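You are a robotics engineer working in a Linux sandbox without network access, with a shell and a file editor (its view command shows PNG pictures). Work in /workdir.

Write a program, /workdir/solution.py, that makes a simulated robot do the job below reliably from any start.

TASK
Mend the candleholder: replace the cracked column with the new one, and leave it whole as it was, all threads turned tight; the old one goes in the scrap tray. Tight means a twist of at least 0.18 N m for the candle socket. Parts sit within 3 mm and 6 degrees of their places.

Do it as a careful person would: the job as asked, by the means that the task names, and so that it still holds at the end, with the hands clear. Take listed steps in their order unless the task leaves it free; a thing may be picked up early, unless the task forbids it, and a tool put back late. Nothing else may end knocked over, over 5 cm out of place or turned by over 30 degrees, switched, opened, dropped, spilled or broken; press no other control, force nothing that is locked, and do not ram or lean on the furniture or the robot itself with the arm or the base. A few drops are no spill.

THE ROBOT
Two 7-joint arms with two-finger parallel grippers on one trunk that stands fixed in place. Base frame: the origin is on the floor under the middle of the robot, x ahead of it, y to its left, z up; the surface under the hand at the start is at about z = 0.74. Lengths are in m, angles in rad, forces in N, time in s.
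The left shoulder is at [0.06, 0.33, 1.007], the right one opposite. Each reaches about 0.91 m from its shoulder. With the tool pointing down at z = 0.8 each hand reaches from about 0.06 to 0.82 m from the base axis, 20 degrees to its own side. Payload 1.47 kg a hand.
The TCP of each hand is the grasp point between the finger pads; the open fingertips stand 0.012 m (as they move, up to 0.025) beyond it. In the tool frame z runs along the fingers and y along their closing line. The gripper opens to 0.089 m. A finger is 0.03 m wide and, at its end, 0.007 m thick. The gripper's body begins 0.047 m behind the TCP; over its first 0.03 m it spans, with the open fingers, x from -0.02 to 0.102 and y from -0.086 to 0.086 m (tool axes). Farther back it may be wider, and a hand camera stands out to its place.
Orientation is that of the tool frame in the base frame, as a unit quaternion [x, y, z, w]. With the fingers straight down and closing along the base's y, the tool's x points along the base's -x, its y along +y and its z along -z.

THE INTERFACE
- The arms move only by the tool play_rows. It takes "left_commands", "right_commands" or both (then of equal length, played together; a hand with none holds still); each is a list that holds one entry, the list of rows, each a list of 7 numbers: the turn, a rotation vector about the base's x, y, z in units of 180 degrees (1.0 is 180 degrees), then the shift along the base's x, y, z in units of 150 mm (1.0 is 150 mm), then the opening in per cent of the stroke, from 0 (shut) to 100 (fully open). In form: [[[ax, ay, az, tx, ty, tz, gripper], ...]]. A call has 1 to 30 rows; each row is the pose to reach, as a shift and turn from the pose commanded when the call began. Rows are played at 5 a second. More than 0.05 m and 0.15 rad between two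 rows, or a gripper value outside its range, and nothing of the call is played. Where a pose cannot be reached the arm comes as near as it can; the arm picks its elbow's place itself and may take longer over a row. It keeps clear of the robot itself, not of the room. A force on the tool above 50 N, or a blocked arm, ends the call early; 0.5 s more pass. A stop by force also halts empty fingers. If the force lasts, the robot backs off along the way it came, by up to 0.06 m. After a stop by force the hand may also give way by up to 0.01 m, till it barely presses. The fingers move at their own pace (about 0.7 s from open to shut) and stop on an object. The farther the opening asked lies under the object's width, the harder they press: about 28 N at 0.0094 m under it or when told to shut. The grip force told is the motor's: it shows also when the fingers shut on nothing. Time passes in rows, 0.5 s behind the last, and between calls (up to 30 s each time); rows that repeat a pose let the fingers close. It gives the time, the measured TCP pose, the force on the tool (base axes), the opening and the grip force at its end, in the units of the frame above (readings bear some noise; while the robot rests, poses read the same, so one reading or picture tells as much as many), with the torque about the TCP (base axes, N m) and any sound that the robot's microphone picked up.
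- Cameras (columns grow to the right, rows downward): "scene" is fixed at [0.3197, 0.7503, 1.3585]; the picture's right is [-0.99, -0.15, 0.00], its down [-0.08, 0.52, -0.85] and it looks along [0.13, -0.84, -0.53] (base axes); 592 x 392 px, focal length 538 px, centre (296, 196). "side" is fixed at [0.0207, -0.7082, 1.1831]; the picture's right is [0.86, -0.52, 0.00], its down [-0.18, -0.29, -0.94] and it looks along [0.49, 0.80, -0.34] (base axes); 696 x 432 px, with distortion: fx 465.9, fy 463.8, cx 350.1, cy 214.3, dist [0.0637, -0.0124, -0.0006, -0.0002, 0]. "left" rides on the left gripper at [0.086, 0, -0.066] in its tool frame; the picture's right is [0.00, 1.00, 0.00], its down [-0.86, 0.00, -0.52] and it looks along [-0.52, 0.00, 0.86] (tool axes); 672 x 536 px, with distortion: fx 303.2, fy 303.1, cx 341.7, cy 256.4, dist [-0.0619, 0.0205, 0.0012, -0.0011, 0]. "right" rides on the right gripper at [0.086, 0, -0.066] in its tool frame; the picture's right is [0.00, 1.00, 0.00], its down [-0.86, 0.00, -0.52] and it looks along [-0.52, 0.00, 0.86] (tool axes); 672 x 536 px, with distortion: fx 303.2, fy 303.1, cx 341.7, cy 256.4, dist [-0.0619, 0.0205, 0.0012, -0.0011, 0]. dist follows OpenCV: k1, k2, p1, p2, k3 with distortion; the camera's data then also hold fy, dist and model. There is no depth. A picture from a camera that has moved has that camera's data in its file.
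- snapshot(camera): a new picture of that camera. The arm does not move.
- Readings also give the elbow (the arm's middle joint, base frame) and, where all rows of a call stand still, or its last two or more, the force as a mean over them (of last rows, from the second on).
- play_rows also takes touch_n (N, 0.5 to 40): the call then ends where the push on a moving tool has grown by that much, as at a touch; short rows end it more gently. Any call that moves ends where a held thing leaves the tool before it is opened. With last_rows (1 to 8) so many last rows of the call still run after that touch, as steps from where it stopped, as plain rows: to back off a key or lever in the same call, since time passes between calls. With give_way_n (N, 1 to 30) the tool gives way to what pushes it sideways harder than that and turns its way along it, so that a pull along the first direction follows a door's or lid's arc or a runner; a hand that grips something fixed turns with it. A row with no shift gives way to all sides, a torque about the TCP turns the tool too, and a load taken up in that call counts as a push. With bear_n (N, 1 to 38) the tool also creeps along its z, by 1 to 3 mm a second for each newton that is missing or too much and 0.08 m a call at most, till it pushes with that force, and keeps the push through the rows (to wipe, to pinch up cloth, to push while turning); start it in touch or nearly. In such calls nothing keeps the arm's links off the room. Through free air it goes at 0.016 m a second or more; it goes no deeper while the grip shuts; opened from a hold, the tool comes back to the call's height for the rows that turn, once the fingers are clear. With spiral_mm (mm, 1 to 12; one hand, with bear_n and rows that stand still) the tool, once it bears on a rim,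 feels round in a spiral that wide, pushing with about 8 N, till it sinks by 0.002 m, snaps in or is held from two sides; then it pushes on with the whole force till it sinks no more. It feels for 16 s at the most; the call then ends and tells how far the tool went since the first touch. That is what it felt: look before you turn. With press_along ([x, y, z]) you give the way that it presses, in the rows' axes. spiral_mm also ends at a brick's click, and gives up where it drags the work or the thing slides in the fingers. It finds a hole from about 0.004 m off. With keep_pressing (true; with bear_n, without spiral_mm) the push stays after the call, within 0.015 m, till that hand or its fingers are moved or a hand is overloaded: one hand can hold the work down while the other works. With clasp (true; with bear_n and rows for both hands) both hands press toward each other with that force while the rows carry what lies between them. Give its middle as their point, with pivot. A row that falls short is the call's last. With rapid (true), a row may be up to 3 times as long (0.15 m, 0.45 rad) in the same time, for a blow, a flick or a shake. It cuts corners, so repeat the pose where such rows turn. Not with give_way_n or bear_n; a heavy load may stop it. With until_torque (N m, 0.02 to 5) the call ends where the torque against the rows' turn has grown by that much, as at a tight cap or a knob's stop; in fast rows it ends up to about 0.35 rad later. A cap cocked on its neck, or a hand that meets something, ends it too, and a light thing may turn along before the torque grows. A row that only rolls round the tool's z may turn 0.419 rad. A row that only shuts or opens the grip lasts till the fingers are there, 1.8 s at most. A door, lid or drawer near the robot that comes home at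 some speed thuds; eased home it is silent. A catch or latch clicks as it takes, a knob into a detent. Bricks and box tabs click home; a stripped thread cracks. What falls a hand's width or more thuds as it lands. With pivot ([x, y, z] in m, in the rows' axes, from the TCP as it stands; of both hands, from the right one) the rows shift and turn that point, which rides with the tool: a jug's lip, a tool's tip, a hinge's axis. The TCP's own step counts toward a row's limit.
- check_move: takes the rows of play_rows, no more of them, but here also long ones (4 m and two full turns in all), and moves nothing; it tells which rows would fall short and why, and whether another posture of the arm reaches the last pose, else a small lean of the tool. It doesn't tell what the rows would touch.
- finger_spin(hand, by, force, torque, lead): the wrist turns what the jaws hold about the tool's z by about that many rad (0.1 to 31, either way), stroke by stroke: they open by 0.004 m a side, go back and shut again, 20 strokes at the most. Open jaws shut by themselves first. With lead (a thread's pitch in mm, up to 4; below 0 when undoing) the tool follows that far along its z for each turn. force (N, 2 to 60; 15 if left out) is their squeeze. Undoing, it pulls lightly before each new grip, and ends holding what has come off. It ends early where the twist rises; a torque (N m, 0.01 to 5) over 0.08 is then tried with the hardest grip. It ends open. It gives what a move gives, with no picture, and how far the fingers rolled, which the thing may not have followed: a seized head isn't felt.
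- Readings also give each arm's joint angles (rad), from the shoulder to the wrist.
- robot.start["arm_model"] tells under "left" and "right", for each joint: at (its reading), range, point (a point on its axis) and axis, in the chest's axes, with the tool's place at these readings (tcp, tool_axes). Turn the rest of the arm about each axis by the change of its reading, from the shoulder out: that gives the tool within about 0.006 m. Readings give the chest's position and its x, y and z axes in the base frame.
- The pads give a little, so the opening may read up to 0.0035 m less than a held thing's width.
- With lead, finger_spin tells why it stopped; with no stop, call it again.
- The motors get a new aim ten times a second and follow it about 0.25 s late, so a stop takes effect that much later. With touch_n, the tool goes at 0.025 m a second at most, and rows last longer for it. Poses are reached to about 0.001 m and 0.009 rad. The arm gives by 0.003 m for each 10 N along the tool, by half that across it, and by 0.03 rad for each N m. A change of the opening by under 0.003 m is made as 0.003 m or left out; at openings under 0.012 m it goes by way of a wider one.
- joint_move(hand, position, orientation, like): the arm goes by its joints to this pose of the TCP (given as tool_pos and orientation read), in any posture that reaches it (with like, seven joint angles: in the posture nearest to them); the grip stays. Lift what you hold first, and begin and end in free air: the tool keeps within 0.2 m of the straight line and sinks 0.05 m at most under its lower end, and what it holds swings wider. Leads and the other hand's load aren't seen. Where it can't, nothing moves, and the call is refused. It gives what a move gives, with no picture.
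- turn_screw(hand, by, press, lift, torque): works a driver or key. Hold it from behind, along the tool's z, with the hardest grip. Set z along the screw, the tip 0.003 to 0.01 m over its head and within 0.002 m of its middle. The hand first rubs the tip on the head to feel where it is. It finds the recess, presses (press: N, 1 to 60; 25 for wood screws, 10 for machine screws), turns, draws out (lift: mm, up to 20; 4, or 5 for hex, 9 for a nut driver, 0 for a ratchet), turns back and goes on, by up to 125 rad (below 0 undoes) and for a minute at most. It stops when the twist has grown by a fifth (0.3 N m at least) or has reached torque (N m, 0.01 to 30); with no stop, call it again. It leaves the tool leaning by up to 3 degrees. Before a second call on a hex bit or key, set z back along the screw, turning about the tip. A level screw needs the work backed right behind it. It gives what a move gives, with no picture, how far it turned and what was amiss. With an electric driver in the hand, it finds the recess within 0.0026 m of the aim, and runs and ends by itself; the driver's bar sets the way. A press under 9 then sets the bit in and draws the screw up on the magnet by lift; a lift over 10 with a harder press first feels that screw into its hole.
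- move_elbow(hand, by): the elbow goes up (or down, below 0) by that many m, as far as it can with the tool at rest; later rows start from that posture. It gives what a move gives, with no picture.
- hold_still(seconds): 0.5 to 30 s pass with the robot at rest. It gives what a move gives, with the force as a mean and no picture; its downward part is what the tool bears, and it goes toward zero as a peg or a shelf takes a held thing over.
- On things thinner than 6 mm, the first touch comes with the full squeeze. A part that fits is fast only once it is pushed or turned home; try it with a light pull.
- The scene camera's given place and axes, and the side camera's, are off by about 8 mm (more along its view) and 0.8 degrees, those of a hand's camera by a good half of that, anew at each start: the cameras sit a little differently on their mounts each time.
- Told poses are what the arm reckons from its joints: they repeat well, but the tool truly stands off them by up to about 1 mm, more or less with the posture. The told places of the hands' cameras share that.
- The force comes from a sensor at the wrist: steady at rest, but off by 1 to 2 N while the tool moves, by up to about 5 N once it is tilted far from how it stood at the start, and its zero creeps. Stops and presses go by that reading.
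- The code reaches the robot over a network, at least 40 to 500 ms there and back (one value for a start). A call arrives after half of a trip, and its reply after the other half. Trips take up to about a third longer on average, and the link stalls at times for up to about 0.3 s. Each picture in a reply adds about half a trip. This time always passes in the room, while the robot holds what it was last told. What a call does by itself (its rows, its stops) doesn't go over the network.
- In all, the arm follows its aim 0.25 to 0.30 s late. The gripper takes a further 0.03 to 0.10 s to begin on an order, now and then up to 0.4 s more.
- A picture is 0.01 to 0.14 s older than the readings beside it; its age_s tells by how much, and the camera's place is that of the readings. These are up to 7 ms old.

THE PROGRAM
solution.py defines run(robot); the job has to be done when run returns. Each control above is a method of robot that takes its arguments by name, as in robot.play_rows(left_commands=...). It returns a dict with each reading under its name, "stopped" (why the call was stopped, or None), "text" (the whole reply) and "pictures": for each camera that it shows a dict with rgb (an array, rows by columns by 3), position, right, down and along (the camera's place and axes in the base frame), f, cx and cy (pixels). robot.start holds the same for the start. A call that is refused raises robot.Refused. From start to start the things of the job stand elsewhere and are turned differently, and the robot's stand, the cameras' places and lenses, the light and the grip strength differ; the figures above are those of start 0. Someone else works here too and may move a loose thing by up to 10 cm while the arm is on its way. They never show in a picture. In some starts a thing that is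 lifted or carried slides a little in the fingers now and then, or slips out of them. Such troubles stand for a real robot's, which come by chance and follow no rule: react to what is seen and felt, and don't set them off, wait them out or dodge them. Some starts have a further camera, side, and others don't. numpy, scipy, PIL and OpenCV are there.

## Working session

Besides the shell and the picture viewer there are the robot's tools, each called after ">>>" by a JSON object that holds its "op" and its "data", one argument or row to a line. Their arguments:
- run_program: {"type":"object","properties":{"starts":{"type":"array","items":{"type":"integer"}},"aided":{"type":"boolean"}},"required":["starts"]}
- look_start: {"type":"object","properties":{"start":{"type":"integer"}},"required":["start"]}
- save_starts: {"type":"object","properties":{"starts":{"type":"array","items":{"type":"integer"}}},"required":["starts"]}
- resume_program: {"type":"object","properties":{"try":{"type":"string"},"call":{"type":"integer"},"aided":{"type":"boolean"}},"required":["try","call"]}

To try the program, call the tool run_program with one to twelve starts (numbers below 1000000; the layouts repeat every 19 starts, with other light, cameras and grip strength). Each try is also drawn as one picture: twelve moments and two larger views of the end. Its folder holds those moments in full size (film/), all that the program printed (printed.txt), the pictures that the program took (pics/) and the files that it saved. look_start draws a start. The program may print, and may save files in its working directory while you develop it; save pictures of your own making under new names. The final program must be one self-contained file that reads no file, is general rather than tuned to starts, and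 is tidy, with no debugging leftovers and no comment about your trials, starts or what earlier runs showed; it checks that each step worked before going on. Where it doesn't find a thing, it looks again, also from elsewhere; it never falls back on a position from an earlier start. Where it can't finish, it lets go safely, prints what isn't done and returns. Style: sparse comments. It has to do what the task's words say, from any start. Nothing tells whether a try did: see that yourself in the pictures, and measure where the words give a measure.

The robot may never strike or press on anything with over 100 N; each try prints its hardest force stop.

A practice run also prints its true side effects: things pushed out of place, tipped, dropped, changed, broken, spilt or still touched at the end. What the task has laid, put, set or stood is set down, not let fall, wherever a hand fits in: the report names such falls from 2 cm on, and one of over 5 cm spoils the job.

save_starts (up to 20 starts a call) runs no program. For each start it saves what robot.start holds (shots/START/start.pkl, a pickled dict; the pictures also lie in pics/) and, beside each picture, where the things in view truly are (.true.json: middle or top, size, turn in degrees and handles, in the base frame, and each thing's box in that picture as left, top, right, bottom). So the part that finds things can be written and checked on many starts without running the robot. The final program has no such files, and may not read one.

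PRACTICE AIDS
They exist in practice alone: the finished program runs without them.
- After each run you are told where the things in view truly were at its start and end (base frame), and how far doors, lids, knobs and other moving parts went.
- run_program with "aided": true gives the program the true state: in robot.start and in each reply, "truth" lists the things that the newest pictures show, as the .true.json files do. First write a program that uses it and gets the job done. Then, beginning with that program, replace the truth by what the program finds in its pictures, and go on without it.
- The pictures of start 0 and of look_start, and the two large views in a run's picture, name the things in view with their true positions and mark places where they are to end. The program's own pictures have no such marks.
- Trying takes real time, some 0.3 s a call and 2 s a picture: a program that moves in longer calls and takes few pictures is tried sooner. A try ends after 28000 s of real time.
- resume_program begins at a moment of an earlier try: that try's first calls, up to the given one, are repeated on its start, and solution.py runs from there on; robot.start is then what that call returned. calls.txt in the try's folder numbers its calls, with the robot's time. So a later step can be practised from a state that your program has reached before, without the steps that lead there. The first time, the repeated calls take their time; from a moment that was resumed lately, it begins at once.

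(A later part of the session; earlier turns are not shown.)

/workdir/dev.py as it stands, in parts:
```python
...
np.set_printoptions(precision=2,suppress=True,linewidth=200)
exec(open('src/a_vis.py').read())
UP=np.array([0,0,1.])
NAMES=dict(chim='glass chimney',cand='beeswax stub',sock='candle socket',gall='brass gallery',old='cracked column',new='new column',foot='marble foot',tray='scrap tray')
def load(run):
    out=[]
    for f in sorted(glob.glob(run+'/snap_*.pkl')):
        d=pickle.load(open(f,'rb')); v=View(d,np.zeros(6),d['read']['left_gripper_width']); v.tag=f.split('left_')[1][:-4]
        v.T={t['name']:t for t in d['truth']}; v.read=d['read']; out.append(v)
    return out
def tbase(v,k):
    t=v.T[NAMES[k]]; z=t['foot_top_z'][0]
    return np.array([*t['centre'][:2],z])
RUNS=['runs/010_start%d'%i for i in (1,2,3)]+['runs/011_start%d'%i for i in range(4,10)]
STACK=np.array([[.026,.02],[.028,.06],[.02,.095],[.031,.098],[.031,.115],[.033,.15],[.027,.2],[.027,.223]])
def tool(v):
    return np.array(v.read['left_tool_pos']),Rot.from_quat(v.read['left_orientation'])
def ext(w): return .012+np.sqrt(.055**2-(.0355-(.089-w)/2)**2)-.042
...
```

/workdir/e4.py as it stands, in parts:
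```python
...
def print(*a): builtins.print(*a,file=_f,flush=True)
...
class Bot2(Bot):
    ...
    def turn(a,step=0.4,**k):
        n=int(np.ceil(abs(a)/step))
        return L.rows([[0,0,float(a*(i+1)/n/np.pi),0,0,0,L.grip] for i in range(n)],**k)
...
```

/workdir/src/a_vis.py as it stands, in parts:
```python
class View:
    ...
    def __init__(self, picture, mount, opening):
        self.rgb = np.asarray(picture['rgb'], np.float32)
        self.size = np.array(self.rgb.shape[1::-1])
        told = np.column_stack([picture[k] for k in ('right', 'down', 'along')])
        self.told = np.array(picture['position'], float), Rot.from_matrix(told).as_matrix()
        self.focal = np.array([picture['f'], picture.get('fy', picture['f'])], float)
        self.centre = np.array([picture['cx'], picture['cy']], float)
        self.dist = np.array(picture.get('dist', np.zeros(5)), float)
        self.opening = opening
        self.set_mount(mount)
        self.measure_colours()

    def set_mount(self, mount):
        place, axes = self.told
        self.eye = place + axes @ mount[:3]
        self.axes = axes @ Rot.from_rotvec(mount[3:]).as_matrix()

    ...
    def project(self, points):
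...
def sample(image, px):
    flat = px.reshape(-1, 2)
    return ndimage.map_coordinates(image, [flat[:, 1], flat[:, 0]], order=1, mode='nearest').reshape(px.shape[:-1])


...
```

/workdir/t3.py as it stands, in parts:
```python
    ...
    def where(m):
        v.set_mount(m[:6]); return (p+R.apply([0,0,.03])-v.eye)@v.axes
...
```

View /workdir/v/s1.jpg

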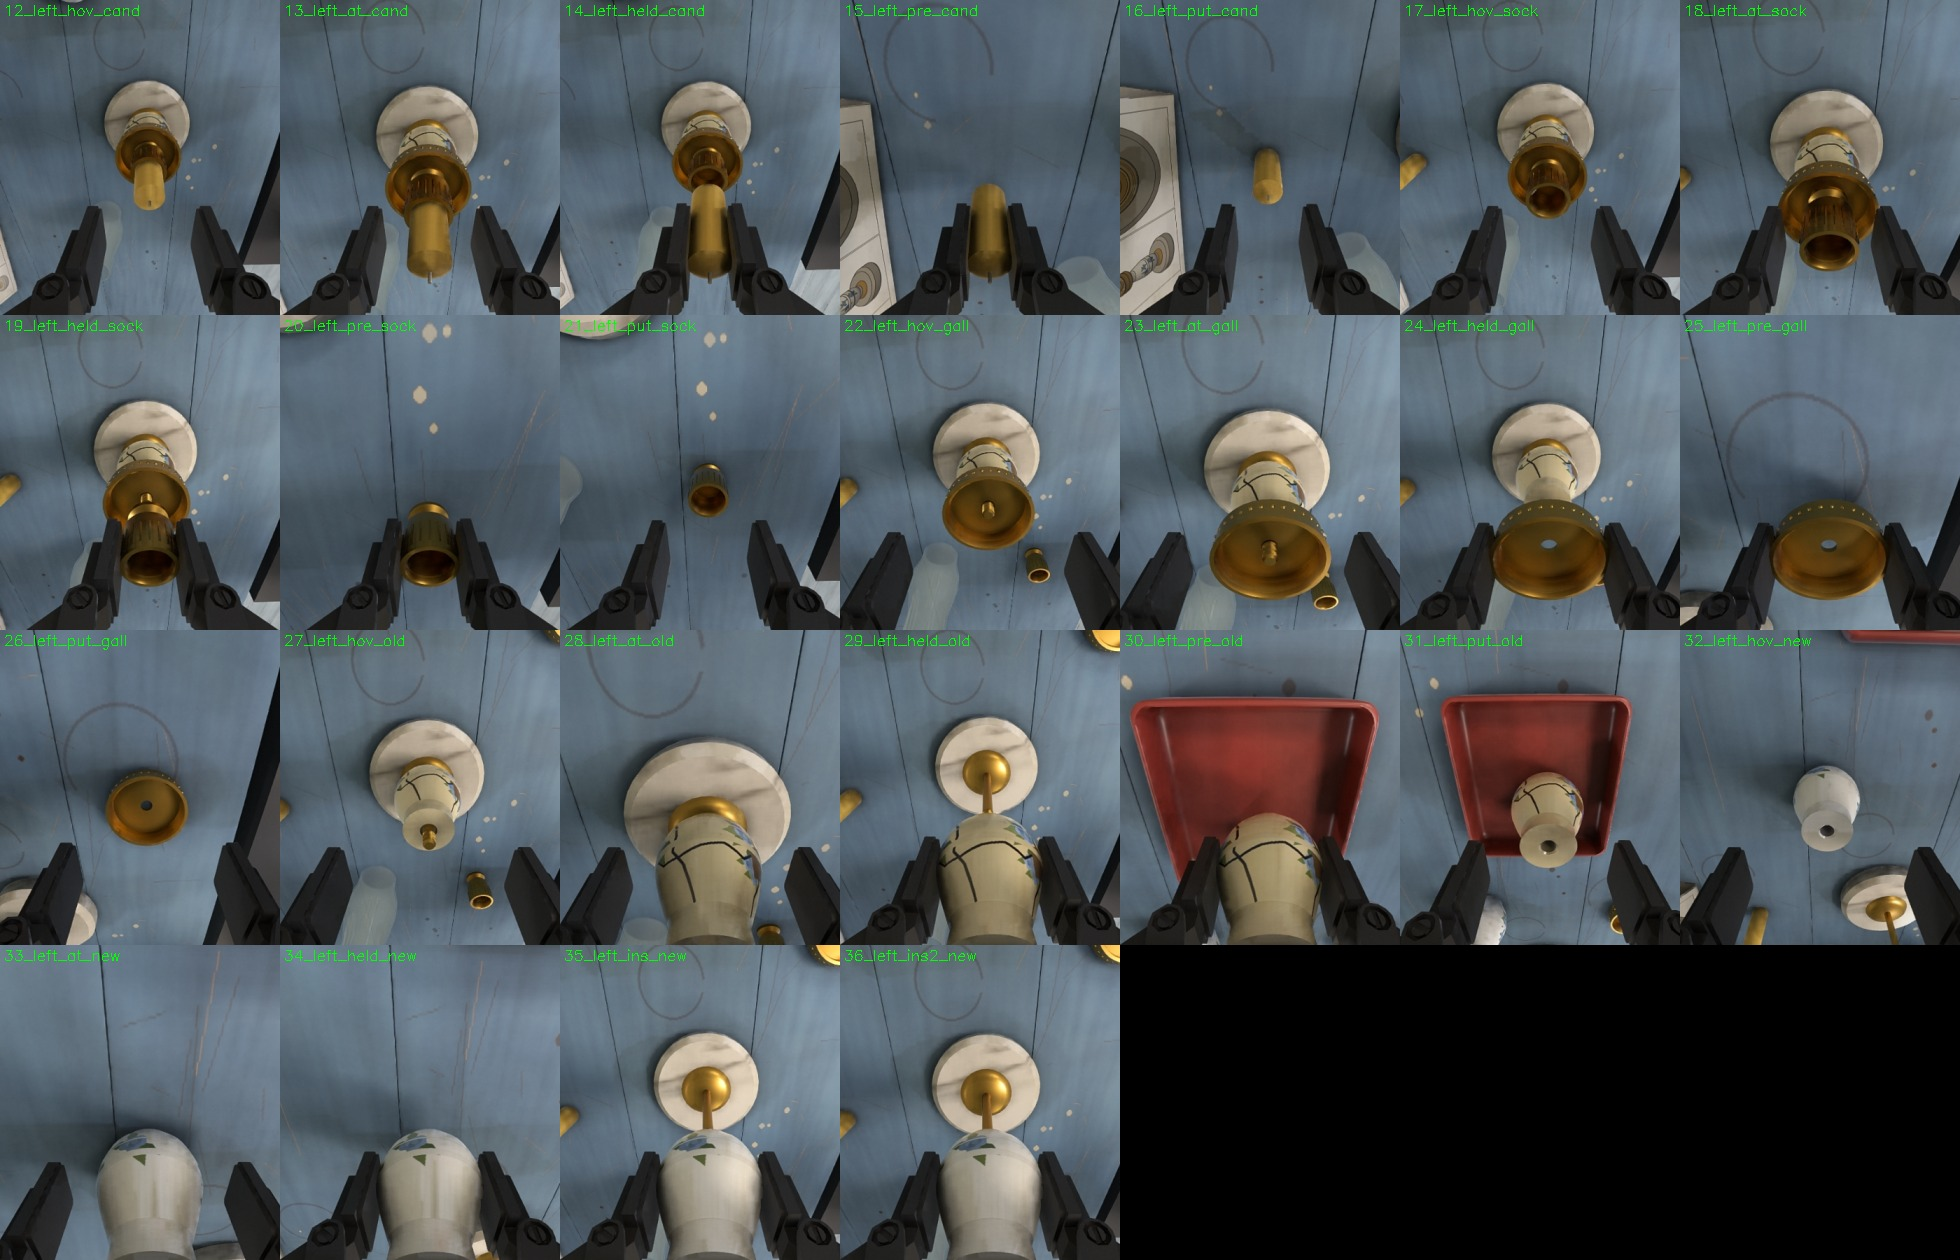

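```bash
cd /workdir && cat > t5.py <<'E'
from dev import *
import json
for s in range(19):
    T={}
    for f in glob.glob(f'shots/{s}/pics/*.true.json')+glob.glob(f'shots/{s}/*.true.json'):
        d=json.load(open(f))
        for t in (d if isinstance(d,list) else d['things']): T[t['name']]=t
    st=pickle.load(open(f'shots/{s}/start.pkl','rb'))
    c=lambda n:np.array(T[n]['centre'][:2])
    L=np.array([.06,.33]);lf=T['leaflet']
    print(s,'foot',c('marble foot'),T['marble foot']['foot_top_z'],'dL %.2f'%np.linalg.norm(c('marble foot')-L),'new %.2f %.2f'%(np.linalg.norm(c('new column')-L),np.linalg.norm(c('new column')-c('marble foot'))),'tray %.2f'%np.linalg.norm(c('scrap tray')-L),T['scrap tray'].get('size'),'leaf',np.array(lf['centre']),lf['yaw'],'L',np.array(st['left_tool_pos']),st['left_joint angles'][6],'R',np.array(st['right_tool_pos']))
print(lf)
E
python t5.py; for s in 010_start1 011_start4 011_start7; do echo $s; grep -E "HELD|MOVED|STOP|TEXT" runs/$s/log.txt | awk '{print substr($0,1,170)}' | grep -E -B1 -A3 "cracked column play|socket play" | head -14; done
```

```text
010_start1
011_start4
   HELD beeswax stub play_rows t 49.5 [ 0.3  0.3 21.5] tilt 1 w 0.0212 27.3 z 0.9495 
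   HELD candle socket play_rows t 125.1 [-0.7 -0.  22.8] tilt 0 w 0.0304 28.1 z 0.8898 
   HELD candle socket play_rows t 128.4 [ 1.3 -0.1 23.1] tilt 0 w 0.0304 27.8 z 0.9001 
   HELD candle socket play_rows t 129.4 [ 1.2 -0.1 23.7] tilt 0 w 0.0304 27.4 z 0.9097 
   HELD brass gallery play_rows t 149.6 [ 0.3 -0.7 14.5] tilt 0 w 0.0596 27.9 z 0.8615 
   HELD brass gallery play_rows t 151.2 [ 0.3 -0.7 14.3] tilt 1 w 0.0596 27.7 z 0.8953 
   HELD cracked column play_rows t 170.8 [ 0.2 -0.8  4.1] tilt 0 w 0.0524 27.7 z 0.8071 
   HELD cracked column play_rows t 172.7 [ 1.2  0.1 51.6] tilt 0 w 0.0347 28.3 z 0.8546 
   STOP stopped in row 6 (left hand): the held thing left the tool; the commanded pose is now the measured one
   HELD cracked column play_rows t 175.6 [-104.3   35.1  158.6] tilt 104 w 0.0 22.6 z 0.9245 
   STOP stopped in row 6 (left hand): the held thing left the tool; the commanded pose is now the measured one
   MOVED glass chimney play_rows t 177.5 [0.28, 0.02, 0.8] -> [0.274, 0.015, 0.8] -169.0 tilt 0 hand [ 0.3716 -0.1576  0.8071]
   HELD cracked column play_rows t 177.5 [-201.6   42.5   43.2] tilt 105 w 0.0 22.8 z 0.8071 
   HELD cracked column play_rows t 179.2 [-201.9   42.7  144. ] tilt 105 w 0.0 22.5 z 0.9081 
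011_start7
   HELD beeswax stub play_rows t 51.9 [-0.2  0.  22. ] tilt 0 w 0.0212 27.6 z 0.949 
   HELD candle socket play_rows t 129.7 [ 0.1 -0.1 22.8] tilt 0 w 0.0304 27.9 z 0.8898 
   HELD candle socket play_rows t 134.2 [-0.9  0.6 22. ] tilt 0 w 0.0304 27.8 z 0.91 
   HELD brass gallery play_rows t 153.8 [-0.4  0.1 14. ] tilt 0 w 0.0601 27.9 z 0.861 
   HELD brass gallery play_rows t 155.4 [-0.5  0.6 14.4] tilt 0 w 0.0601 27.9 z 0.8954 
   HELD cracked column play_rows t 176.1 [-0.6 -0.1  3.8] tilt 0 w 0.0524 27.8 z 0.8068 
   HELD cracked column play_rows t 179.1 [0.1 0.5 4. ] tilt 0 w 0.0524 28.0 z 0.91 
   TEXT 183.7 ['left hand out of reach, approached as far as the arm can: row 12 (row 12: the arm is stretched; short by 0.007 m and 0.0 rad)']
   TEXT 191.7 ['left hand out of reach, approached as far as the arm can: row 3 (row 3: the arm is stretched; short by 0.037 m and 0.0 rad)']
   HELD new column play_rows t 203.0 [-0.6  0.5  4.2] tilt 0 w 0.0536 27.6 z 0.7792 
--
   HELD brass gallery play_rows t 230.9 [-1.3 -0.  15.3] tilt 1 w 0.0601 27.9 z 0.7933 
   HELD candle socket play_rows t 255.6 [ 0.2  0.4 23.3] tilt 0 w 0.0304 27.8 z 0.7833 
   HELD candle socket play_rows t 257.0 [-0.2  0.9 23.2] tilt 1 w 0.0304 28.0 z 0.8132 Traceback (most recent call last):
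  File "/workdir/t5.py", line 10, in <module>
    L=np.array([.06,.33]);lf=T['leaflet']
                             ~^^^^^^^^^^^
KeyError: 'leaflet'
grep: runs/010_start1/log.txt: No such file or directory
```

```bash
cd /workdir && cat > t6.py <<'E'
from dev import *
CAL=pickle.load(open('cal.pkl','rb'))
H=dict(chim=.12,cand=.06,sock=.04,gall=.017,old=.07,new=.07)
Rr=dict(chim=.024,cand=.01,sock=.012,gall=.028,old=.018,new=.018)
for k in H:
  print(k)
  for r in RUNS:
    V=load(r); o=[]
    for v in V:
        if v.tag not in('put_'+k,'pre_'+k,'hov_'+k) or NAMES[k] not in v.T: continue
        v.set_mount(CAL[r][:6]); b=tbase(v,k)
        if b[2]>.8: continue
        P=np.random.default_rng(0).uniform([-1,-1,0],[1,1,1],(300,3))*[.7*Rr[k],.7*Rr[k],H[k]]+b
        px=v.project(P)
        o.append('%s t%.2f/%.2f/%.2f l%.2f r%.2f'%(v.tag[:3],*np.percentile(sample(v.tint,px),[10,50,90]),np.median(sample(v.light,px)),np.median(sample(v.redness,px))))
    if r in RUNS[::2]: print('  ',r[-1],' | '.join(o))
E
python t6.py
```

```text
chim
   1 pre t0.35/0.58/0.76 l1.09 r-0.05 | put t0.33/0.48/0.62 l1.00 r-0.05 | hov t0.32/0.49/0.61 l1.00 r-0.05
   3 pre t0.38/0.71/0.84 l1.02 r-0.04 | put t0.30/0.56/0.74 l0.99 r-0.05 | hov t0.32/0.55/0.75 l0.98 r-0.05
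   5 pre t0.42/0.57/0.71 l1.05 r-0.05 | put t0.33/0.51/0.60 l0.95 r-0.05 | hov t0.34/0.49/0.60 l0.85 r-0.05
   7 pre t0.31/0.53/0.70 l1.08 r-0.05 | put t0.28/0.43/0.57 l0.98 r-0.05
   9 pre t0.25/0.54/1.12 l0.99 r-0.06 | put t0.24/0.40/0.54 l0.95 r-0.06 | hov t0.25/0.41/0.53 l0.95 r-0.06
cand
   1 pre t8.94/10.53/11.75 l0.61 r0.13 | put t8.11/9.60/10.69 l0.89 r0.13 | hov t8.25/9.75/10.58 l0.77 r0.13
   3 pre t10.98/12.34/13.36 l0.66 r0.13 | put t9.20/11.05/12.32 l0.87 r0.13 | hov t9.85/11.15/12.28 l0.83 r0.13
   5 pre t7.86/9.02/9.76 l0.67 r0.12 | put t7.72/8.71/9.58 l0.77 r0.12 | hov t7.87/8.92/10.16 l0.68 r0.12
   7 pre t8.38/9.39/10.44 l0.63 r0.13 | put t7.68/8.73/9.86 l0.86 r0.12
   9 pre t9.14/10.71/11.41 l0.76 r0.13 | put t8.31/9.66/10.58 l0.92 r0.12 | hov t8.35/9.60/10.44 l0.92 r0.12
sock
   1 pre t4.80/6.93/21.32 l0.37 r0.07 | put t3.50/12.97/52.33 l0.37 r0.16 | hov t3.90/9.69/39.60 l0.37 r0.12
   3 pre t5.84/7.57/22.63 l0.39 r0.07 | put t3.88/10.72/50.15 l0.40 r0.13 | hov t4.36/7.41/47.48 l0.39 r0.07
   5 pre t4.09/6.59/21.08 l0.34 r0.06 | put t3.10/25.64/47.63 l0.28 r0.25 | hov t3.25/9.63/49.46 l0.34 r0.13
   7 pre t4.64/7.31/29.57 l0.38 r0.08 | put t3.23/21.82/66.46 l0.33 r0.20 | hov t3.50/9.47/69.48 l0.40 r0.12
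   9 pre t4.30/6.36/26.37 l0.39 r0.05 | put t3.07/11.62/55.92 l0.39 r0.15 | hov t3.30/7.77/46.00 l0.40 r0.09
gall
   1 pre t11.08/19.87/33.15 l0.41 r0.18 | put t11.96/15.66/25.79 l0.42 r0.16 | hov t12.02/16.98/29.38 l0.42 r0.17
   3 pre t13.17/26.86/41.95 l0.38 r0.20 | put t14.25/19.83/28.81 l0.45 r0.18 | hov t14.49/22.37/38.32 l0.39 r0.19
   5 pre t11.06/16.69/25.65 l0.44 r0.19 | put t11.43/14.16/19.09 l0.53 r0.17 | hov t11.54/14.63/20.53 l0.45 r0.17
   7 pre t12.66/22.37/36.45 l0.43 r0.20 | put t13.13/16.44/22.32 l0.49 r0.17 | hov t13.57/18.50/24.98 l0.43 r0.17
   9 pre t12.04/21.99/37.03 l0.44 r0.18 | put t12.42/16.14/22.81 l0.47 r0.16 | hov t12.62/18.36/31.24 l0.44 r0.16
old
   1 hov t2.78/3.11/3.47 l1.07 r0.05 | pre t3.30/3.80/4.38 l1.09 r0.06 | put t3.21/3.49/4.24 l1.09 r0.06
   3 hov t3.43/3.86/4.47 l1.02 r0.06 | pre t3.51/4.05/4.53 l0.96 r0.06 | put t3.70/4.02/4.97 l0.98 r0.07
   5 hov t2.80/2.95/3.15 l1.08 r0.05 | pre t3.01/3.39/3.70 l0.99 r0.05 | put t3.04/3.35/4.16 l0.96 r0.06
   7 hov t2.91/3.14/3.55 l1.06 r0.05 | pre t3.55/4.03/4.34 l1.03 r0.06 | put t3.70/4.03/4.72 l1.00 r0.06
   9 hov t3.05/3.19/3.48 l1.14 r0.05 | pre t2.90/3.38/3.90 l0.99 r0.05 | put t3.22/3.46/4.17 l0.96 r0.06
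new
   1 hov t1.47/1.67/1.85 l1.56 r0.02
   3 hov t1.57/1.81/2.02 l1.33 r0.03
   5 hov t1.37/1.47/1.67 l1.23 r0.02
   7 hov t1.51/1.65/1.85 l1.21 r0.02
   9 hov t1.37/1.63/1.72 l1.39 r0.02
```

```bash
cd /workdir && cat > t5.py <<'E'
from dev import *
import json
for s in range(19):
    st=pickle.load(open(f'shots/{s}/start.pkl','rb'))
    T={}
    for f in glob.glob(f'shots/{s}/**/*.true.json',recursive=True):
        d=json.load(open(f))
        if isinstance(d,dict): d=[x for x in d.values() if isinstance(x,list)][0]
        for t in d: T[t['name']]=t
    if s==0: print(list(T))
    c=lambda n:np.array(T[n]['centre'][:2])
    L=np.array([.06,.33]);lf=next((t for n,t in T.items() if 'leaflet' in n),None)
    print(s,'foot',c('marble foot'),T['marble foot']['foot_top_z'],'dL %.2f'%np.linalg.norm(c('marble foot')-L),'new %.2f %.2f'%(np.linalg.norm(c('new column')-L),np.linalg.norm(c('new column')-c('marble foot'))),'tray %.2f'%np.linalg.norm(c('scrap tray')-L),T['scrap tray'].get('size'),'leaf',lf and (np.array(lf['centre']),lf['yaw']),'L',np.array(st['left_tool_pos']),st['left_joint angles'][6],'R',np.array(st['right_tool_pos']))
E
python t5.py; ls shots/0 shots/0/* | head -30
```

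```text
['marble foot', 'new column', 'brass gallery', 'beeswax stub', 'glass chimney', 'candle socket', 'cracked column', 'lamp scrap', 'scrap tray']
0 foot [0.42 0.19] [0.74, 0.853] dL 0.38 new 0.28 0.14 tray 0.64 [0.13, 0.12, 0.028] leaf None L [0.35 0.3  1.14] -2.534 R [ 0.38 -0.08  1.07]
1 foot [0.33 0.03] [0.74, 0.853] dL 0.40 new 0.61 0.25 tray 0.60 [0.13, 0.12, 0.028] leaf None L [0.36 0.15 1.11] -2.363 R [ 0.38 -0.11  1.08]
2 foot [0.44 0.14] [0.74, 0.853] dL 0.42 new 0.39 0.16 tray 0.68 [0.13, 0.12, 0.028] leaf (array([0.69, 0.15, 0.87]), -84.0) L [0.35 0.18 1.15] -2.386 R [ 0.48 -0.1   1.09]
3 foot [0.36 0.04] [0.74, 0.853] dL 0.42 new 0.46 0.16 tray 0.56 [0.13, 0.12, 0.028] leaf None L [0.34 0.19 1.17] -2.374 R [ 0.37 -0.13  1.09]
4 foot [0.39 0.15] [0.74, 0.853] dL 0.37 new 0.51 0.15 tray 0.59 [0.13, 0.12, 0.028] leaf None L [0.36 0.29 1.14] 2.742 R [ 0.38 -0.09  1.07]
5 foot [0.37 0.16] [0.74, 0.853] dL 0.35 new 0.51 0.18 tray 0.59 [0.13, 0.12, 0.028] leaf (array([0.74, 0.34, 0.87]), -98.0) L [0.43 0.42 1.11] 2.658 R [ 0.39 -0.04  1.09]
6 foot [0.59 0.26] [0.74, 0.853] dL 0.53 new 0.44 0.19 tray 0.65 [0.13, 0.12, 0.028] leaf None L [0.47 0.47 1.09] 2.803 R [ 0.39 -0.07  1.15]
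7 foot [0.51 0.25] [0.74, 0.853] dL 0.45 new 0.65 0.32 tray 0.72 [0.13, 0.12, 0.028] leaf None L [0.37 0.28 1.15] -2.512 R [ 0.46 -0.04  1.1 ]
8 foot [0.54 0.04] [0.74, 0.853] dL 0.56 new 0.51 0.23 tray 0.70 [0.13, 0.12, 0.028] leaf None L [0.37 0.12 1.09] -2.457 R [ 0.36 -0.14  1.14]
9 foot [0.52 0.27] [0.74, 0.853] dL 0.46 new 0.30 0.25 tray 0.50 [0.13, 0.12, 0.028] leaf None L [0.35 0.3  1.15] -2.66 R [ 0.39 -0.02  1.15]
10 foot [0.56 0.35] [0.74, 0.853] dL 0.50 new 0.52 0.18 tray 0.52 [0.13, 0.12, 0.028] leaf None L [0.38 0.43 1.17] 2.66 R [0.32 0.03 1.15]
11 foot [0.52 0.03] [0.74, 0.853] dL 0.55 new 0.51 0.15 tray 0.70 [0.13, 0.12, 0.028] leaf None L [0.37 0.13 1.07] -2.457 R [ 0.35 -0.17  1.16]
12 foot [0.38 0.07] [0.74, 0.853] dL 0.41 new 0.46 0.17 tray 0.64 [0.13, 0.12, 0.028] leaf (array([0.69, 0.15, 0.87]), -80.0) L [0.42 0.2  1.08] -2.388 R [ 0.43 -0.18  1.06]
13 foot [0.43 0.16] [0.74, 0.853] dL 0.41 new 0.53 0.18 tray 0.56 [0.13, 0.12, 0.028] leaf None L [0.38 0.27 1.06] -2.534 R [ 0.39 -0.04  1.07]
14 foot [0.32 0.09] [0.74, 0.853] dL 0.35 new 0.52 0.19 tray 0.68 [0.13, 0.12, 0.028] leaf (array([0.73, 0.11, 0.87]), -76.0) L [0.39 0.25 1.08] -2.337 R [ 0.37 -0.13  1.11]
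15 foot [0.45 0.17] [0.74, 0.853] dL 0.42 new 0.36 0.23 tray 0.59 [0.13, 0.12, 0.028] leaf None L [0.4  0.36 1.06] 2.688 R [ 0.39 -0.06  1.08]
16 foot [0.51 0.24] [0.74, 0.853] dL 0.46 new 0.56 0.21 tray 0.65 [0.13, 0.12, 0.028] leaf None L [0.39 0.3  1.11] -2.759 R [ 0.39 -0.06  1.09]
17 foot [0.47 0.2 ] [0.74, 0.853] dL 0.43 new 0.56 0.17 tray 0.66 [0.13, 0.12, 0.028] leaf None L [0.37 0.28 1.11] -2.677 R [ 0.38 -0.09  1.06]
18 foot [0.62 0.16] [0.74, 0.853] dL 0.58 new 0.43 0.27 tray 0.60 [0.13, 0.12, 0.028] leaf None L [0.38 0.27 1.15] -2.45 R [ 0.38 -0.11  1.07]
shots/0/start.pkl

shots/0:
pics
start.pkl

shots/0/pics:
000_left.json
000_left.png
000_left.true.json
000_right.json
000_right.png
000_right.true.json
000_scene.json
000_scene.png
000_scene.true.json
000_side.json
000_side.png
000_side.true.json
```

```bash
cd /workdir && cp src/a_vis.py src/old_vis.py && sed -i "s#src/a_vis.py#src/old_vis.py#" dev.py && cat > src/a_head.py <<'E'
"""Mends the candleholder: takes it apart, swaps the column and builds it up again."""
import copy

import cv2
import numpy as np
from scipy import ndimage
from scipy.optimize import least_squares
from scipy.spatial.transform import Rotation as Rot

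TABLE = 0.74
UP = np.array([0.0, 0.0, 1.0])
DOWN = Rot.from_quat([0, 1, 0, 0])
STROKE = 0.089
TRAY_HALF, TRAY_FLOOR, TRAY_RIM = 0.0625, TABLE + 0.004, TABLE + 0.028
CELL = 0.004
GRID = np.stack(np.meshgrid(np.arange(0.08, 0.92, CELL), np.arange(-0.56, 0.8, CELL), indexing='ij'), -1)
SLIDING = 0.01 * np.eye(6)[:2]


class Mishap(Exception):
    """A step went wrong and can be tried again."""


class Stuck(Exception):
    """The job can't be finished."""


def unit(v):
    return v / np.maximum(np.linalg.norm(v, axis=-1, keepdims=True), 1e-12)


def distance(a, b):
    return np.linalg.norm(np.asarray(a)[..., :2] - np.asarray(b)[..., :2], axis=-1)


def wrap(angle):
    return (angle + np.pi) % (2 * np.pi) - np.pi


def bearing(v):
    return np.arctan2(v[1], v[0])


def heading(angle):
    return np.stack([np.cos(angle), np.sin(angle), np.zeros_like(angle)], -1)


def facing(yaw, pitch=0.0):
    """The tool's orientation; with pitch above zero the fingers lean toward the heading."""
    return Rot.from_euler('ZY', [yaw, -pitch]) * DOWN


def fingertip(opening):
    """How far the fingers reach beyond the TCP."""
    return np.sqrt(0.055 ** 2 - (0.0355 - (STROKE - opening) / 2) ** 2) - 0.03


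def level(xy, z):
    xy = np.asarray(xy)[..., :2]
    return np.concatenate([xy, np.full(xy.shape[:-1] + (1,), z)], -1)


E
cat > src/b_things.py <<'E'
class Solid:
    """A turned thing: its profile as (radius, height) in mm, the range of its tint, and its pose."""

    def __init__(self, name, profile, tint=None, seat=0):
        self.name, self.tint, self.seat = name, tint, TABLE + seat / 1000
        self.profile = np.array(profile) / 1000
        self.radius, self.height = self.profile.max(0)
        self.base, self.axis = None, UP

    @property
    def middle(self):
        return self.base + self.axis * self.height / 2

    @property
    def tilt(self):
        return np.arccos(np.clip(self.axis[2], -1, 1))

    @property
    def bottom(self):
        return self.base[2] - self.support(-self.axis[2])

    @property
    def top(self):
        return self.base[2] + self.support(self.axis[2])

    def support(self, cosine):
        return np.max(self.profile @ [np.sqrt(max(1 - cosine ** 2, 0)), cosine])

    def at(self, base, axis=UP):
        other = copy.copy(self)
        other.base, other.axis = np.array(base, float), unit(np.array(axis, float))
        return other

    def moved(self, shift, turn=(0, 0, 0)):
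        axis = Rot.from_rotvec(turn).apply(self.axis)
        return self.at(self.middle + shift - axis * self.height / 2, axis)

    def resting(self, xy, axis=UP, floor=TABLE):
        other = self.at(level(xy, floor) - axis * self.height / 2, axis)
        return other.moved(UP * (floor - other.bottom))

    def lying_tilt(self):
        return min(np.radians(np.arange(70, 111)), key=lambda t: self.support(-np.cos(t)) + np.cos(t) * self.height / 2)

    def hoops(self, grow=0.0, count=16):
        first = unit(np.cross(self.axis, [0.6, 0.7, 0.4]))
        circle = heading(np.linspace(0, 2 * np.pi, count, endpoint=False))[:, :2] @ [first, np.cross(self.axis, first)]
        radii, heights = self.profile.T
        heights = heights + grow * np.linspace(-1, 1, len(heights))
        return self.base + heights[:, None, None] * self.axis + (radii + grow)[:, None, None] * circle

    def contour(self, eye, step=0.002):
        """Points on the silhouette as seen from the eye, and its direction there."""
        height = (eye - self.base) @ self.axis
        out = eye - self.base - height * self.axis + 1e-7 * np.cross(self.axis, [0.6, 0.7, 0.4])
        frame = np.array([unit(out), np.cross(self.axis, unit(out)), self.axis])
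        far = np.linalg.norm(out)
        r, z = np.vstack([[0, self.profile[0, 1]], self.profile, [0, self.height]]).T
        cos = (r[:-1] * np.diff(z) + np.diff(r) * (height - z[:-1])) / (far * np.maximum(np.diff(z), 1e-9))
        path = np.column_stack([np.repeat(r, 2)[1:-1], np.repeat(z, 2)[1:-1], np.repeat(np.arccos(np.clip(cos, -1, 1)), 2)])
        d = np.diff(path, axis=0)
        length = np.sqrt(d[:, 0] ** 2 + d[:, 1] ** 2 + (path[1:, 0] * d[:, 2]) ** 2)
        length[::2] *= np.abs(cos) < 1
        run = np.r_[0, np.cumsum(length + 1e-12)]
        stations = np.arange(step / 2, run[-1], step)
        here, ahead = ([np.interp(s, run, column) for column in path.T] for s in (stations, stations + 1e-6))
        here, ahead = (np.column_stack([pr * np.cos(pa), pr * np.sin(pa), pz]) for pr, pz, pa in (here, ahead))
        sight = here[:, None] + unit([far, 0, height] - here)[:, None] * np.arange(-0.08, 0.08, 0.002)[:, None]
        wall = np.interp(sight[..., 2], z[1:-1], r[1:-1], 0, 0)
        keep = ~np.any(np.hypot(sight[..., 0], sight[..., 1]) < wall - 0.00015, 1)
        points, tangent = here[keep], unit(ahead - here)[keep]
        return (np.vstack([points, points * [1, -1, 1]]) @ frame + self.base,
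                np.vstack([tangent, tangent * [-1, 1, -1]]) @ frame)


class Foot(Solid):
    """The marble foot, which is measured by its bright upper rim."""

    def contour(self, eye, step=0.002):
        radius, height = self.profile[1]
        angles = np.arange(0, 2 * np.pi, step / radius)
        return self.base + UP * height + radius * heading(angles), heading(angles + np.pi / 2)


class Part(Solid):
    """A part to handle: hold is the TCP's height over its bottom, gap the opening to take it with."""

    def __init__(self, name, profile, tint, seat, hold, gap):
        super().__init__(name, profile, tint, seat)
        self.hold, self.gap = hold / 1000, gap / 1000


FOOT = [(56, 0), (56.3, 16), (52, 20)]
ROD = [(24, 20), (17, 28), (4, 28.5), (4, 113)]
COLUMN = [(16.2, 0), (21.1, 5.9), (25, 13.2), (27.4, 24.3), (26.4, 34.9), (21.5, 48.7), (15.8, 61.6), (17.4, 70)]
GALLERY = [(28, 0), (30, 6), (30.4, 17)]
SOCKET = [(12.5, 0), (13, 3), (8, 8), (13.4, 13), (15, 21), (14.8, 40)]
CANDLE = [(10, 0), (10.7, 3), (10.5, 58), (7.2, 60)]
CHIMNEY = [(25.2, 0), (25.1, 12), (29, 26), (32, 44), (30, 65), (25, 90), (24, 105), (24, 120)]


E
cat > src/c_view.py <<'E'
class View:
    """A hand camera's picture, with the camera's place corrected by the measured error of its mount."""

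    def __init__(self, picture, mount, hand):
        told = np.column_stack([picture[k] for k in ('right', 'down', 'along')])
        self.told = np.array(picture['position'], float), Rot.from_matrix(told).as_matrix()
        self.focal = np.array([picture['f'], picture.get('fy', picture['f'])], float)
        self.centre = np.array([picture['cx'], picture['cy']], float)
        self.dist = np.array(picture.get('dist', np.zeros(5)), float)
        self.hand = hand
        self.set_mount(mount)
        self.measure_colours(np.asarray(picture['rgb'], np.float32))
        self.screen([])

    def set_mount(self, mount):
        place, axes = self.told
        self.eye = place + axes @ mount[:3]
        self.axes = axes @ Rot.from_rotvec(mount[3:]).as_matrix()

    def measure_colours(self, rgb):
        red, green, blue = cv2.split(cv2.GaussianBlur(rgb, (0, 0), 0.7))
        ratio = (red + 4) / (blue + 4)
        table = (blue > 45) & (blue > 0.9 * green) & (ratio < 0.9)
        if table.sum() < 500:
            table = ratio <= np.percentile(ratio, 5)
        k = min(np.median(ratio[table]), 0.9)
        # warm and tint are zero on the blue table, in light and shade alike; tint is one on grey
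        self.warm = (red - k * blue) / (np.median(blue[table]) + 1) / (1 - k)
        self.tint = (ratio - k) / (1 - k)
        self.redness = (red - green) / (red + green + 8)

    def project(self, points):
        c = (points - self.eye) @ self.axes
        n = c[..., :2] / np.maximum(c[..., 2:], 0.25 * np.hypot(c[..., :1], c[..., 1:2]) + 1e-6)
        x, y = n[..., 0], n[..., 1]
        k1, k2, p1, p2, k3 = self.dist
        r2 = np.minimum(x * x + y * y, 3.0)
        radial = 1 + r2 * (k1 + r2 * (k2 + r2 * k3))
        u = x * radial + 2 * p1 * x * y + p2 * (r2 + 2 * x * x)
        v = y * radial + p1 * (r2 + 2 * y * y) + 2 * p2 * x * y
        return np.stack([u, v], -1) * self.focal + self.centre

    def screen(self, things, grow=0.003):
        """Leaves the hand, the picture's border and these things out of what is measured."""
        self.open = np.zeros(self.tint.shape, np.uint8)
        self.open[4:-55, 4:-4] = 1
        hoops = [thing.hoops(grow) for thing in things]
        for corners in self.hand + [np.vstack(pair) for h in hoops for pair in zip(h, h[1:])]:
            if np.any((corners - self.eye) @ self.axes[:, 2] > 0):
                cv2.fillConvexPoly(self.open, cv2.convexHull(self.project(corners).astype(np.int32)), 0)

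    def shows(self, px):
        return lookup(self.open, px) > 0

    def outline(self, thing, step=0.002):
        """The thing's contour: its points, their pixels and the outward normals there."""
        points, tangent = thing.contour(self.eye, step)
        px = self.project(points)
        return points, px, unit(self.project(points + 1e-4 * tangent) - px)[:, ::-1] * [-1, 1]

    def edges(self, thing, reach):
        """Contour points of the thing for which an edge is seen nearby, with that edge and its normal."""
        points, px, normal = self.outline(thing)
        t = np.arange(-reach - 2, reach + 2.01, 0.5)
        line = px[:, None] + normal[:, None] * t[:, None]
        values = sum(sample(self.warm, line + normal[:, None, ::-1] * [-s, s]) for s in (-1.2, 0, 1.2)) / 3
        fall, t = values[:, :-4] - values[:, 4:], t[2:-2]
        best = 1 + np.argmax((fall * np.exp(-0.5 * (t / reach) ** 2))[:, 1:-1], 1)
        a, b, c = (fall[np.arange(len(px)), best + k] for k in (-1, 0, 1))
        offset = t[best] + 0.5 * np.clip(0.5 * (a - c) / np.minimum(a - 2 * b + c, -1e-6), -1, 1)
        edge = px + normal * offset[:, None]
        good = self.shows(px) & self.shows(edge) & (b > min(0.4 * thing.tint[0], 0.25))
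        if not isinstance(thing, Foot):
            good &= sample(self.tint, edge + 4 * normal) < 0.35
        return points[good], edge[good], normal[good]

    def likeness(self, thing, px):
        tint = lookup(self.tint, px)
        return np.clip(tint / thing.tint[0], 0, 1) * (tint < thing.tint[1])

    def agreement(self, thing, shifts=np.zeros(2), margin=2.5):
        """From 0 to 1, how well the thing's contour, shifted by so many pixels, parts its colour from others."""
        _, px, normal = self.outline(thing, 0.003)
        px = px + shifts[..., None, :]
        seen = self.shows(px)
        step = self.likeness(thing, px - margin * normal) - self.likeness(thing, px + margin * normal)
        return (step * seen).sum(-1) / np.maximum(seen.sum(-1), max(0.25 * len(normal), 1))


def lookup(image, px):
    at = np.clip(np.rint(px).astype(int), 0, np.array(image.shape[::-1]) - 1)
    return image[at[..., 1], at[..., 0]]


def sample(image, px):
    return ndimage.map_coordinates(image, [px[..., 1], px[..., 0]], order=1, mode='nearest')


def fit(view, thing, freedom=SLIDING, reaches=(6, 3, 2, 2)):
    """Moves the thing onto its edges; each row of freedom is a likely shift and turn."""
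    start, amounts = thing, np.zeros(len(freedom))
    for reach in reaches:
        points, edge, normal = view.edges(thing, reach)
        if len(points) < 8:
            break
        px = view.project(points)
        motion = freedom[:, None, :3] + np.cross(freedom[:, None, 3:], points - thing.middle)
        slope = ((view.project(points + 1e-3 * motion) - px) * normal).sum(-1).T / 1e-3
        miss = ((edge - px) * normal).sum(-1) + slope @ amounts
        for _ in range(4):
            weight = 0.5 / (1 + ((miss - slope @ amounts) / (0.3 * reach)) ** 2)
            amounts = np.linalg.solve(slope.T * weight @ slope + np.eye(len(freedom)), slope.T * weight @ miss)
        thing = start.moved(*np.split(amounts @ freedom, 2))
    return thing


def search(view, thing, near, radius, axes=(UP,)):
    """The best place on the table for the thing within the radius, in any of these attitudes, and its agreement."""
    cells = GRID[::3, ::3].reshape(-1, 2)
    cells = cells[distance(cells, near) < radius]
    px = view.project(level(cells, TABLE + min(thing.radius, thing.height / 2)))
    cells = cells[view.shows(px) & (view.likeness(thing, px) > 0.9)]
    around = level(cells, TABLE)[:, None] + (max(thing.radius, thing.height / 2) + 0.02) * heading(np.arange(0, 6.2, 0.4))
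    cells = cells[np.mean(lookup(view.tint, view.project(around)) < 0.25, 1) > 0.3]
    seeds = np.unique(np.round(cells / 0.024), axis=0) * 0.024
    steps = level(np.mgrid[-8:9, -8:9].reshape(2, -1).T * 0.0022, 0)
    found = []
    for seed in seeds:
        for axis in axes:
            guess = thing.resting(seed, axis)
            scores = view.agreement(guess, view.project(guess.middle + steps) - view.project(guess.middle), 3.5)
            found.append((scores.max(), guess.moved(steps[scores.argmax()])))
    found = [fit(view, guess, np.vstack([SLIDING, [0, 0, 0, 0, 0, 0.15]]))
             for _, guess in sorted(found, key=lambda f: -f[0])[:6]]
    return max(((guess, view.agreement(guess)) for guess in found), key=lambda f: f[1], default=(None, 0.0))


def search_tray(view):
    """The tray's middle and turn, or None."""
    px = view.project(level(GRID, TRAY_RIM))
    seen = view.shows(px).astype(np.float32)
    vote = seen * np.where(lookup(view.redness, px) > 0.33, 1, -1).astype(np.float32)
    window = np.moveaxis(np.mgrid[-30:31, -30:31], 0, -1) * CELL
    best = (0.0, None)
    for yaw in np.arange(0, np.pi / 2, 0.08):
        out = np.abs(window @ heading(np.array([yaw, yaw + np.pi / 2]))[:, :2].T).max(-1) - TRAY_HALF
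        kernel = (-np.sign(out) * (np.abs(out) < 0.02)).astype(np.float32)
        weight = np.maximum(cv2.filter2D(seen, -1, np.abs(kernel)), 0.3 * np.abs(kernel).sum())
        score = cv2.filter2D(vote, -1, kernel) / weight
        if score.max() > max(best[0], 0.6):
            best = score.max(), (GRID.reshape(-1, 2)[score.argmax()], yaw)
    return best[1]


class Camera:
    """Learns how a hand camera sits on its mount, from sets of views of one standing thing."""

    def __init__(self):
        self.mount = np.zeros(6)
        self.sets, self.places = [], []

    def calibrate(self, views, thing, screens):
        """The thing at its measured place, or None where the views don't agree on one."""
        x = np.concatenate([self.mount] + self.places + [thing.base[:2]])
        for reach in (6, 3, 2) if self.sets else (20, 14, 8, 4, 2, 2):
            marks = []
            for view in views:
                view.set_mount(x[:6])
                view.screen([s.at(level(x[-2:], s.base[2])) for s in screens])
                points, edge, normal = view.edges(thing, reach)
                marks.append((view, points - level(thing.base, 0), edge, normal))
            if min(len(mark[1]) for mark in marks) < 15:
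                return None
            x = least_squares(self.misses, x, args=(self.sets + [marks],), loss='soft_l1', f_scale=0.3, x_scale=1e-3).x
            thing = thing.at(level(x[-2:], thing.base[2]))
        if max(np.median(np.abs(self.miss(x[:6], x[-2:], *mark))) for mark in marks) > 0.6:
            return None
        self.mount, self.places = x[:6], list(x[6:].reshape(-1, 2))
        self.sets.append(marks)
        return thing

    @staticmethod
    def miss(mount, place, view, offsets, edge, normal):
        view.set_mount(mount)
        return ((view.project(offsets + level(place, 0)) - edge) * normal).sum(1)

    def misses(self, x, sets):
        found = [self.miss(x[:6], place, *mark) for place, marks in zip(x[6:].reshape(-1, 2), sets) for mark in marks]
        return np.concatenate(found + [x[:3] / 0.02, x[3:6] / 0.03])


def hand_boxes(opening):
    """The corners of boxes round the fingers and their links, in the tool frame."""
    half, tip = opening / 2, fingertip(opening)
    boxes = [(half - 0.001, half + 0.01, tip + 0.002, tip - 0.06), (half, half + 0.02, tip - 0.012, tip - 0.06),
             (half, half + 0.045, tip - 0.04, -0.06)]
    return [np.array([[x, side * y, z] for x in (-0.018, 0.018) for y in box[:2] for z in box[2:]])
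            for side in (-1, 1) for box in boxes]


E
cat > dv.py <<'E'
import glob,pickle,sys,time
for f in ('a_head','b_things','c_view'): exec(open(f'src/{f}.py').read())
np.set_printoptions(precision=2,suppress=True,linewidth=200)
NAMES=dict(chim='glass chimney',cand='beeswax stub',sock='candle socket',gall='brass gallery',old='cracked column',new='new column',foot='marble foot',tray='scrap tray')
P=dict(chim=Solid('chim',CHIMNEY,(0.3,1.5),102),cand=Solid('cand',CANDLE,(3,20),119),sock=Solid('sock',SOCKET,(2,200),102),gall=Solid('gall',GALLERY,(2.5,200),98),old=Solid('old',COLUMN,(1.5,7),28),new=Solid('new',COLUMN,(.8,2.8),28),foot=Foot('foot',FOOT,(1,6)))
RUNS=['runs/010_start%d'%i for i in (1,2,3)]+['runs/011_start%d'%i for i in range(4,10)]
def ld(f,mount=None):
    d=pickle.load(open(f,'rb')); s='left' if '_left_' in f else 'right'; rd=d['read']
    R=Rot.from_quat(rd[s+'_orientation']);p=np.array(rd[s+'_tool_pos'])
    v=View(d,np.array(d.get('mount',np.zeros(6))) if mount is None else mount,[R.apply(b)+p for b in hand_boxes(rd[s+'_gripper_width'])])
    v.tag=f.split(s+'_')[1][:-4];v.T={t['name']:t for t in d['truth'] or []};v.R,v.p,v.w,v.rgb=R,p,rd[s+'_gripper_width'],d['rgb'];v.file=f
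    return v
def true(v,k):
    t=v.T[NAMES[k]]; return P[k].at([*t['centre'][:2],t['foot_top_z'][0]])
def draw(v,things,crop=None,size=300):
    im=v.rgb[:,:,::-1].copy(); im[v.open==0]//=2
    pxs=[v.outline(t)[1] for t in things]
    if crop is None: a=np.vstack(pxs); c=(a.max(0)+a.min(0))/2;s=size/(np.ptp(a,axis=0).max()+30)
    else: c=np.array([336,268]);s=size/672
    im=cv2.warpAffine(im,np.array([[s,0,size/2-s*c[0]],[0,s,size/2-s*c[1]]]),(size,size),flags=cv2.INTER_CUBIC)
    for px,col in zip(pxs,[(0,0,255),(0,255,0),(255,255,0)]*3):
        for p in px: cv2.circle(im,tuple(np.round((p-c)*s+size/2).astype(int).tolist()),1,col,-1)
    cv2.putText(im,v.file.split('snap_')[1][:2]+v.tag,(3,15),0,.5,(0,255,255),1)
    return im
def tile(ims,cols=6,name='v/s.jpg'):
    ims=list(ims)
    while len(ims)%cols: ims.append(ims[0]*0)
    cv2.imwrite(name,np.vstack([np.hstack(ims[i:i+cols]) for i in range(0,len(ims),cols)]),[1,90])
E
cat > t7.py <<'E'
from dv import *
for r in RUNS:
    fs=sorted(glob.glob(r+'/snap_*survey.pkl'))
    for f in fs:
        v=ld(f); o=[]
        for k in('foot','new'):
            t0=time.time(); g,s=search(v,P[k],(.4,.1),1)
            o.append('%s %.2f %s %.1fs'%(k,s,(g.base-true(v,k).base)[:2]*1e3 if g and NAMES[k] in v.T else None,time.time()-t0))
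        t0=time.time();t=search_tray(v)
        print(r[-1],*o,'tray',t and NAMES['tray'] in v.T and ((t[0]-v.T[NAMES['tray']]['centre'][:2])*1e3,round(np.degrees(t[1])-v.T[NAMES['tray']]['yaw']%90)),'%.1fs'%(time.time()-t0))
E
python t7.py
```

```text
1 foot 0.45 [1.77 1.1 ] 0.7s new 0.45 [502.2  407.13] 0.9s tray False 0.3s
1 foot 0.53 [3.04 0.72] 0.6s new 0.82 [ 1.76 -0.57] 0.5s tray (array([416., 518.]), -26) 0.3s
2 foot 0.58 [ 4.58 -1.93] 0.7s new 0.84 [345.52 619.85] 0.9s tray (array([ 340., 1066.]), 46) 0.3s
2 foot 0.43 [ 1.59 -7.13] 0.8s new 0.78 [ 3.57 -6.44] 0.9s tray (array([540., 710.]), 46) 0.3s
3 foot 0.41 [6.43 1.  ] 0.8s new 0.88 [7.2  2.49] 0.9s tray False 0.3s
3 foot 0.49 [ 3.69 -0.38] 0.9s new 0.62 [4.11 2.22] 0.9s tray (array([535., 571.]), 18) 0.3s
4 foot 0.57 [-5.43 -2.05] 0.6s new 0.61 [-0.1  -7.64] 0.6s tray False 0.3s
4 foot 0.37 [-3.37  2.72] 0.7s new 0.61 [ 0.9  -0.97] 0.7s tray (array([136., 966.]), 46) 0.3s
5 foot 0.59 [-3.56 -0.68] 0.7s new 0.86 [-3.48 -0.78] 0.8s tray False 0.3s
5 foot 0.60 [-3.58 -0.19] 0.6s new 0.78 [-3.25  0.33] 0.7s tray (array([136., 966.]), 46) 0.3s
6 foot 0.55 [-3.22 -5.93] 0.7s new 0.88 [ 2.56 -1.33] 0.7s tray False 0.3s
6 foot 0.87 [-11.98 568.  ] 0.8s new 0.89 [ 0.59 -5.4 ] 0.8s tray (array([ 36., 966.]), 46) 0.3s
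7 foot 0.55 [-0.8  -2.98] 0.4s new 0.87 [ 2.89 -0.58] 0.6s tray False 0.3s
7 foot 0.52 [-2.32 -6.04] 0.7s new 0.90 [-1.45 -1.83] 0.7s tray (array([390., 664.]), 46) 0.3s
8 foot 0.74 [ 24.32 578.26] 0.8s new 0.45 [-20.6 -11.4] 0.5s tray False 0.3s
8 foot 0.35 [ 240.78 -575.28] 0.7s new 0.52 [-162.4   10.6] 0.4s tray (array([490., 726.]), 46) 0.3s
9 foot 0.42 [1.12 6.04] 0.7s new 0.74 [3.32 7.84] 0.8s tray False 0.3s
9 foot 0.46 [ 0.09 -2.12] 0.7s new 0.79 [6.26 4.69] 0.8s tray (array([546., 507.]), -25) 0.3s
```

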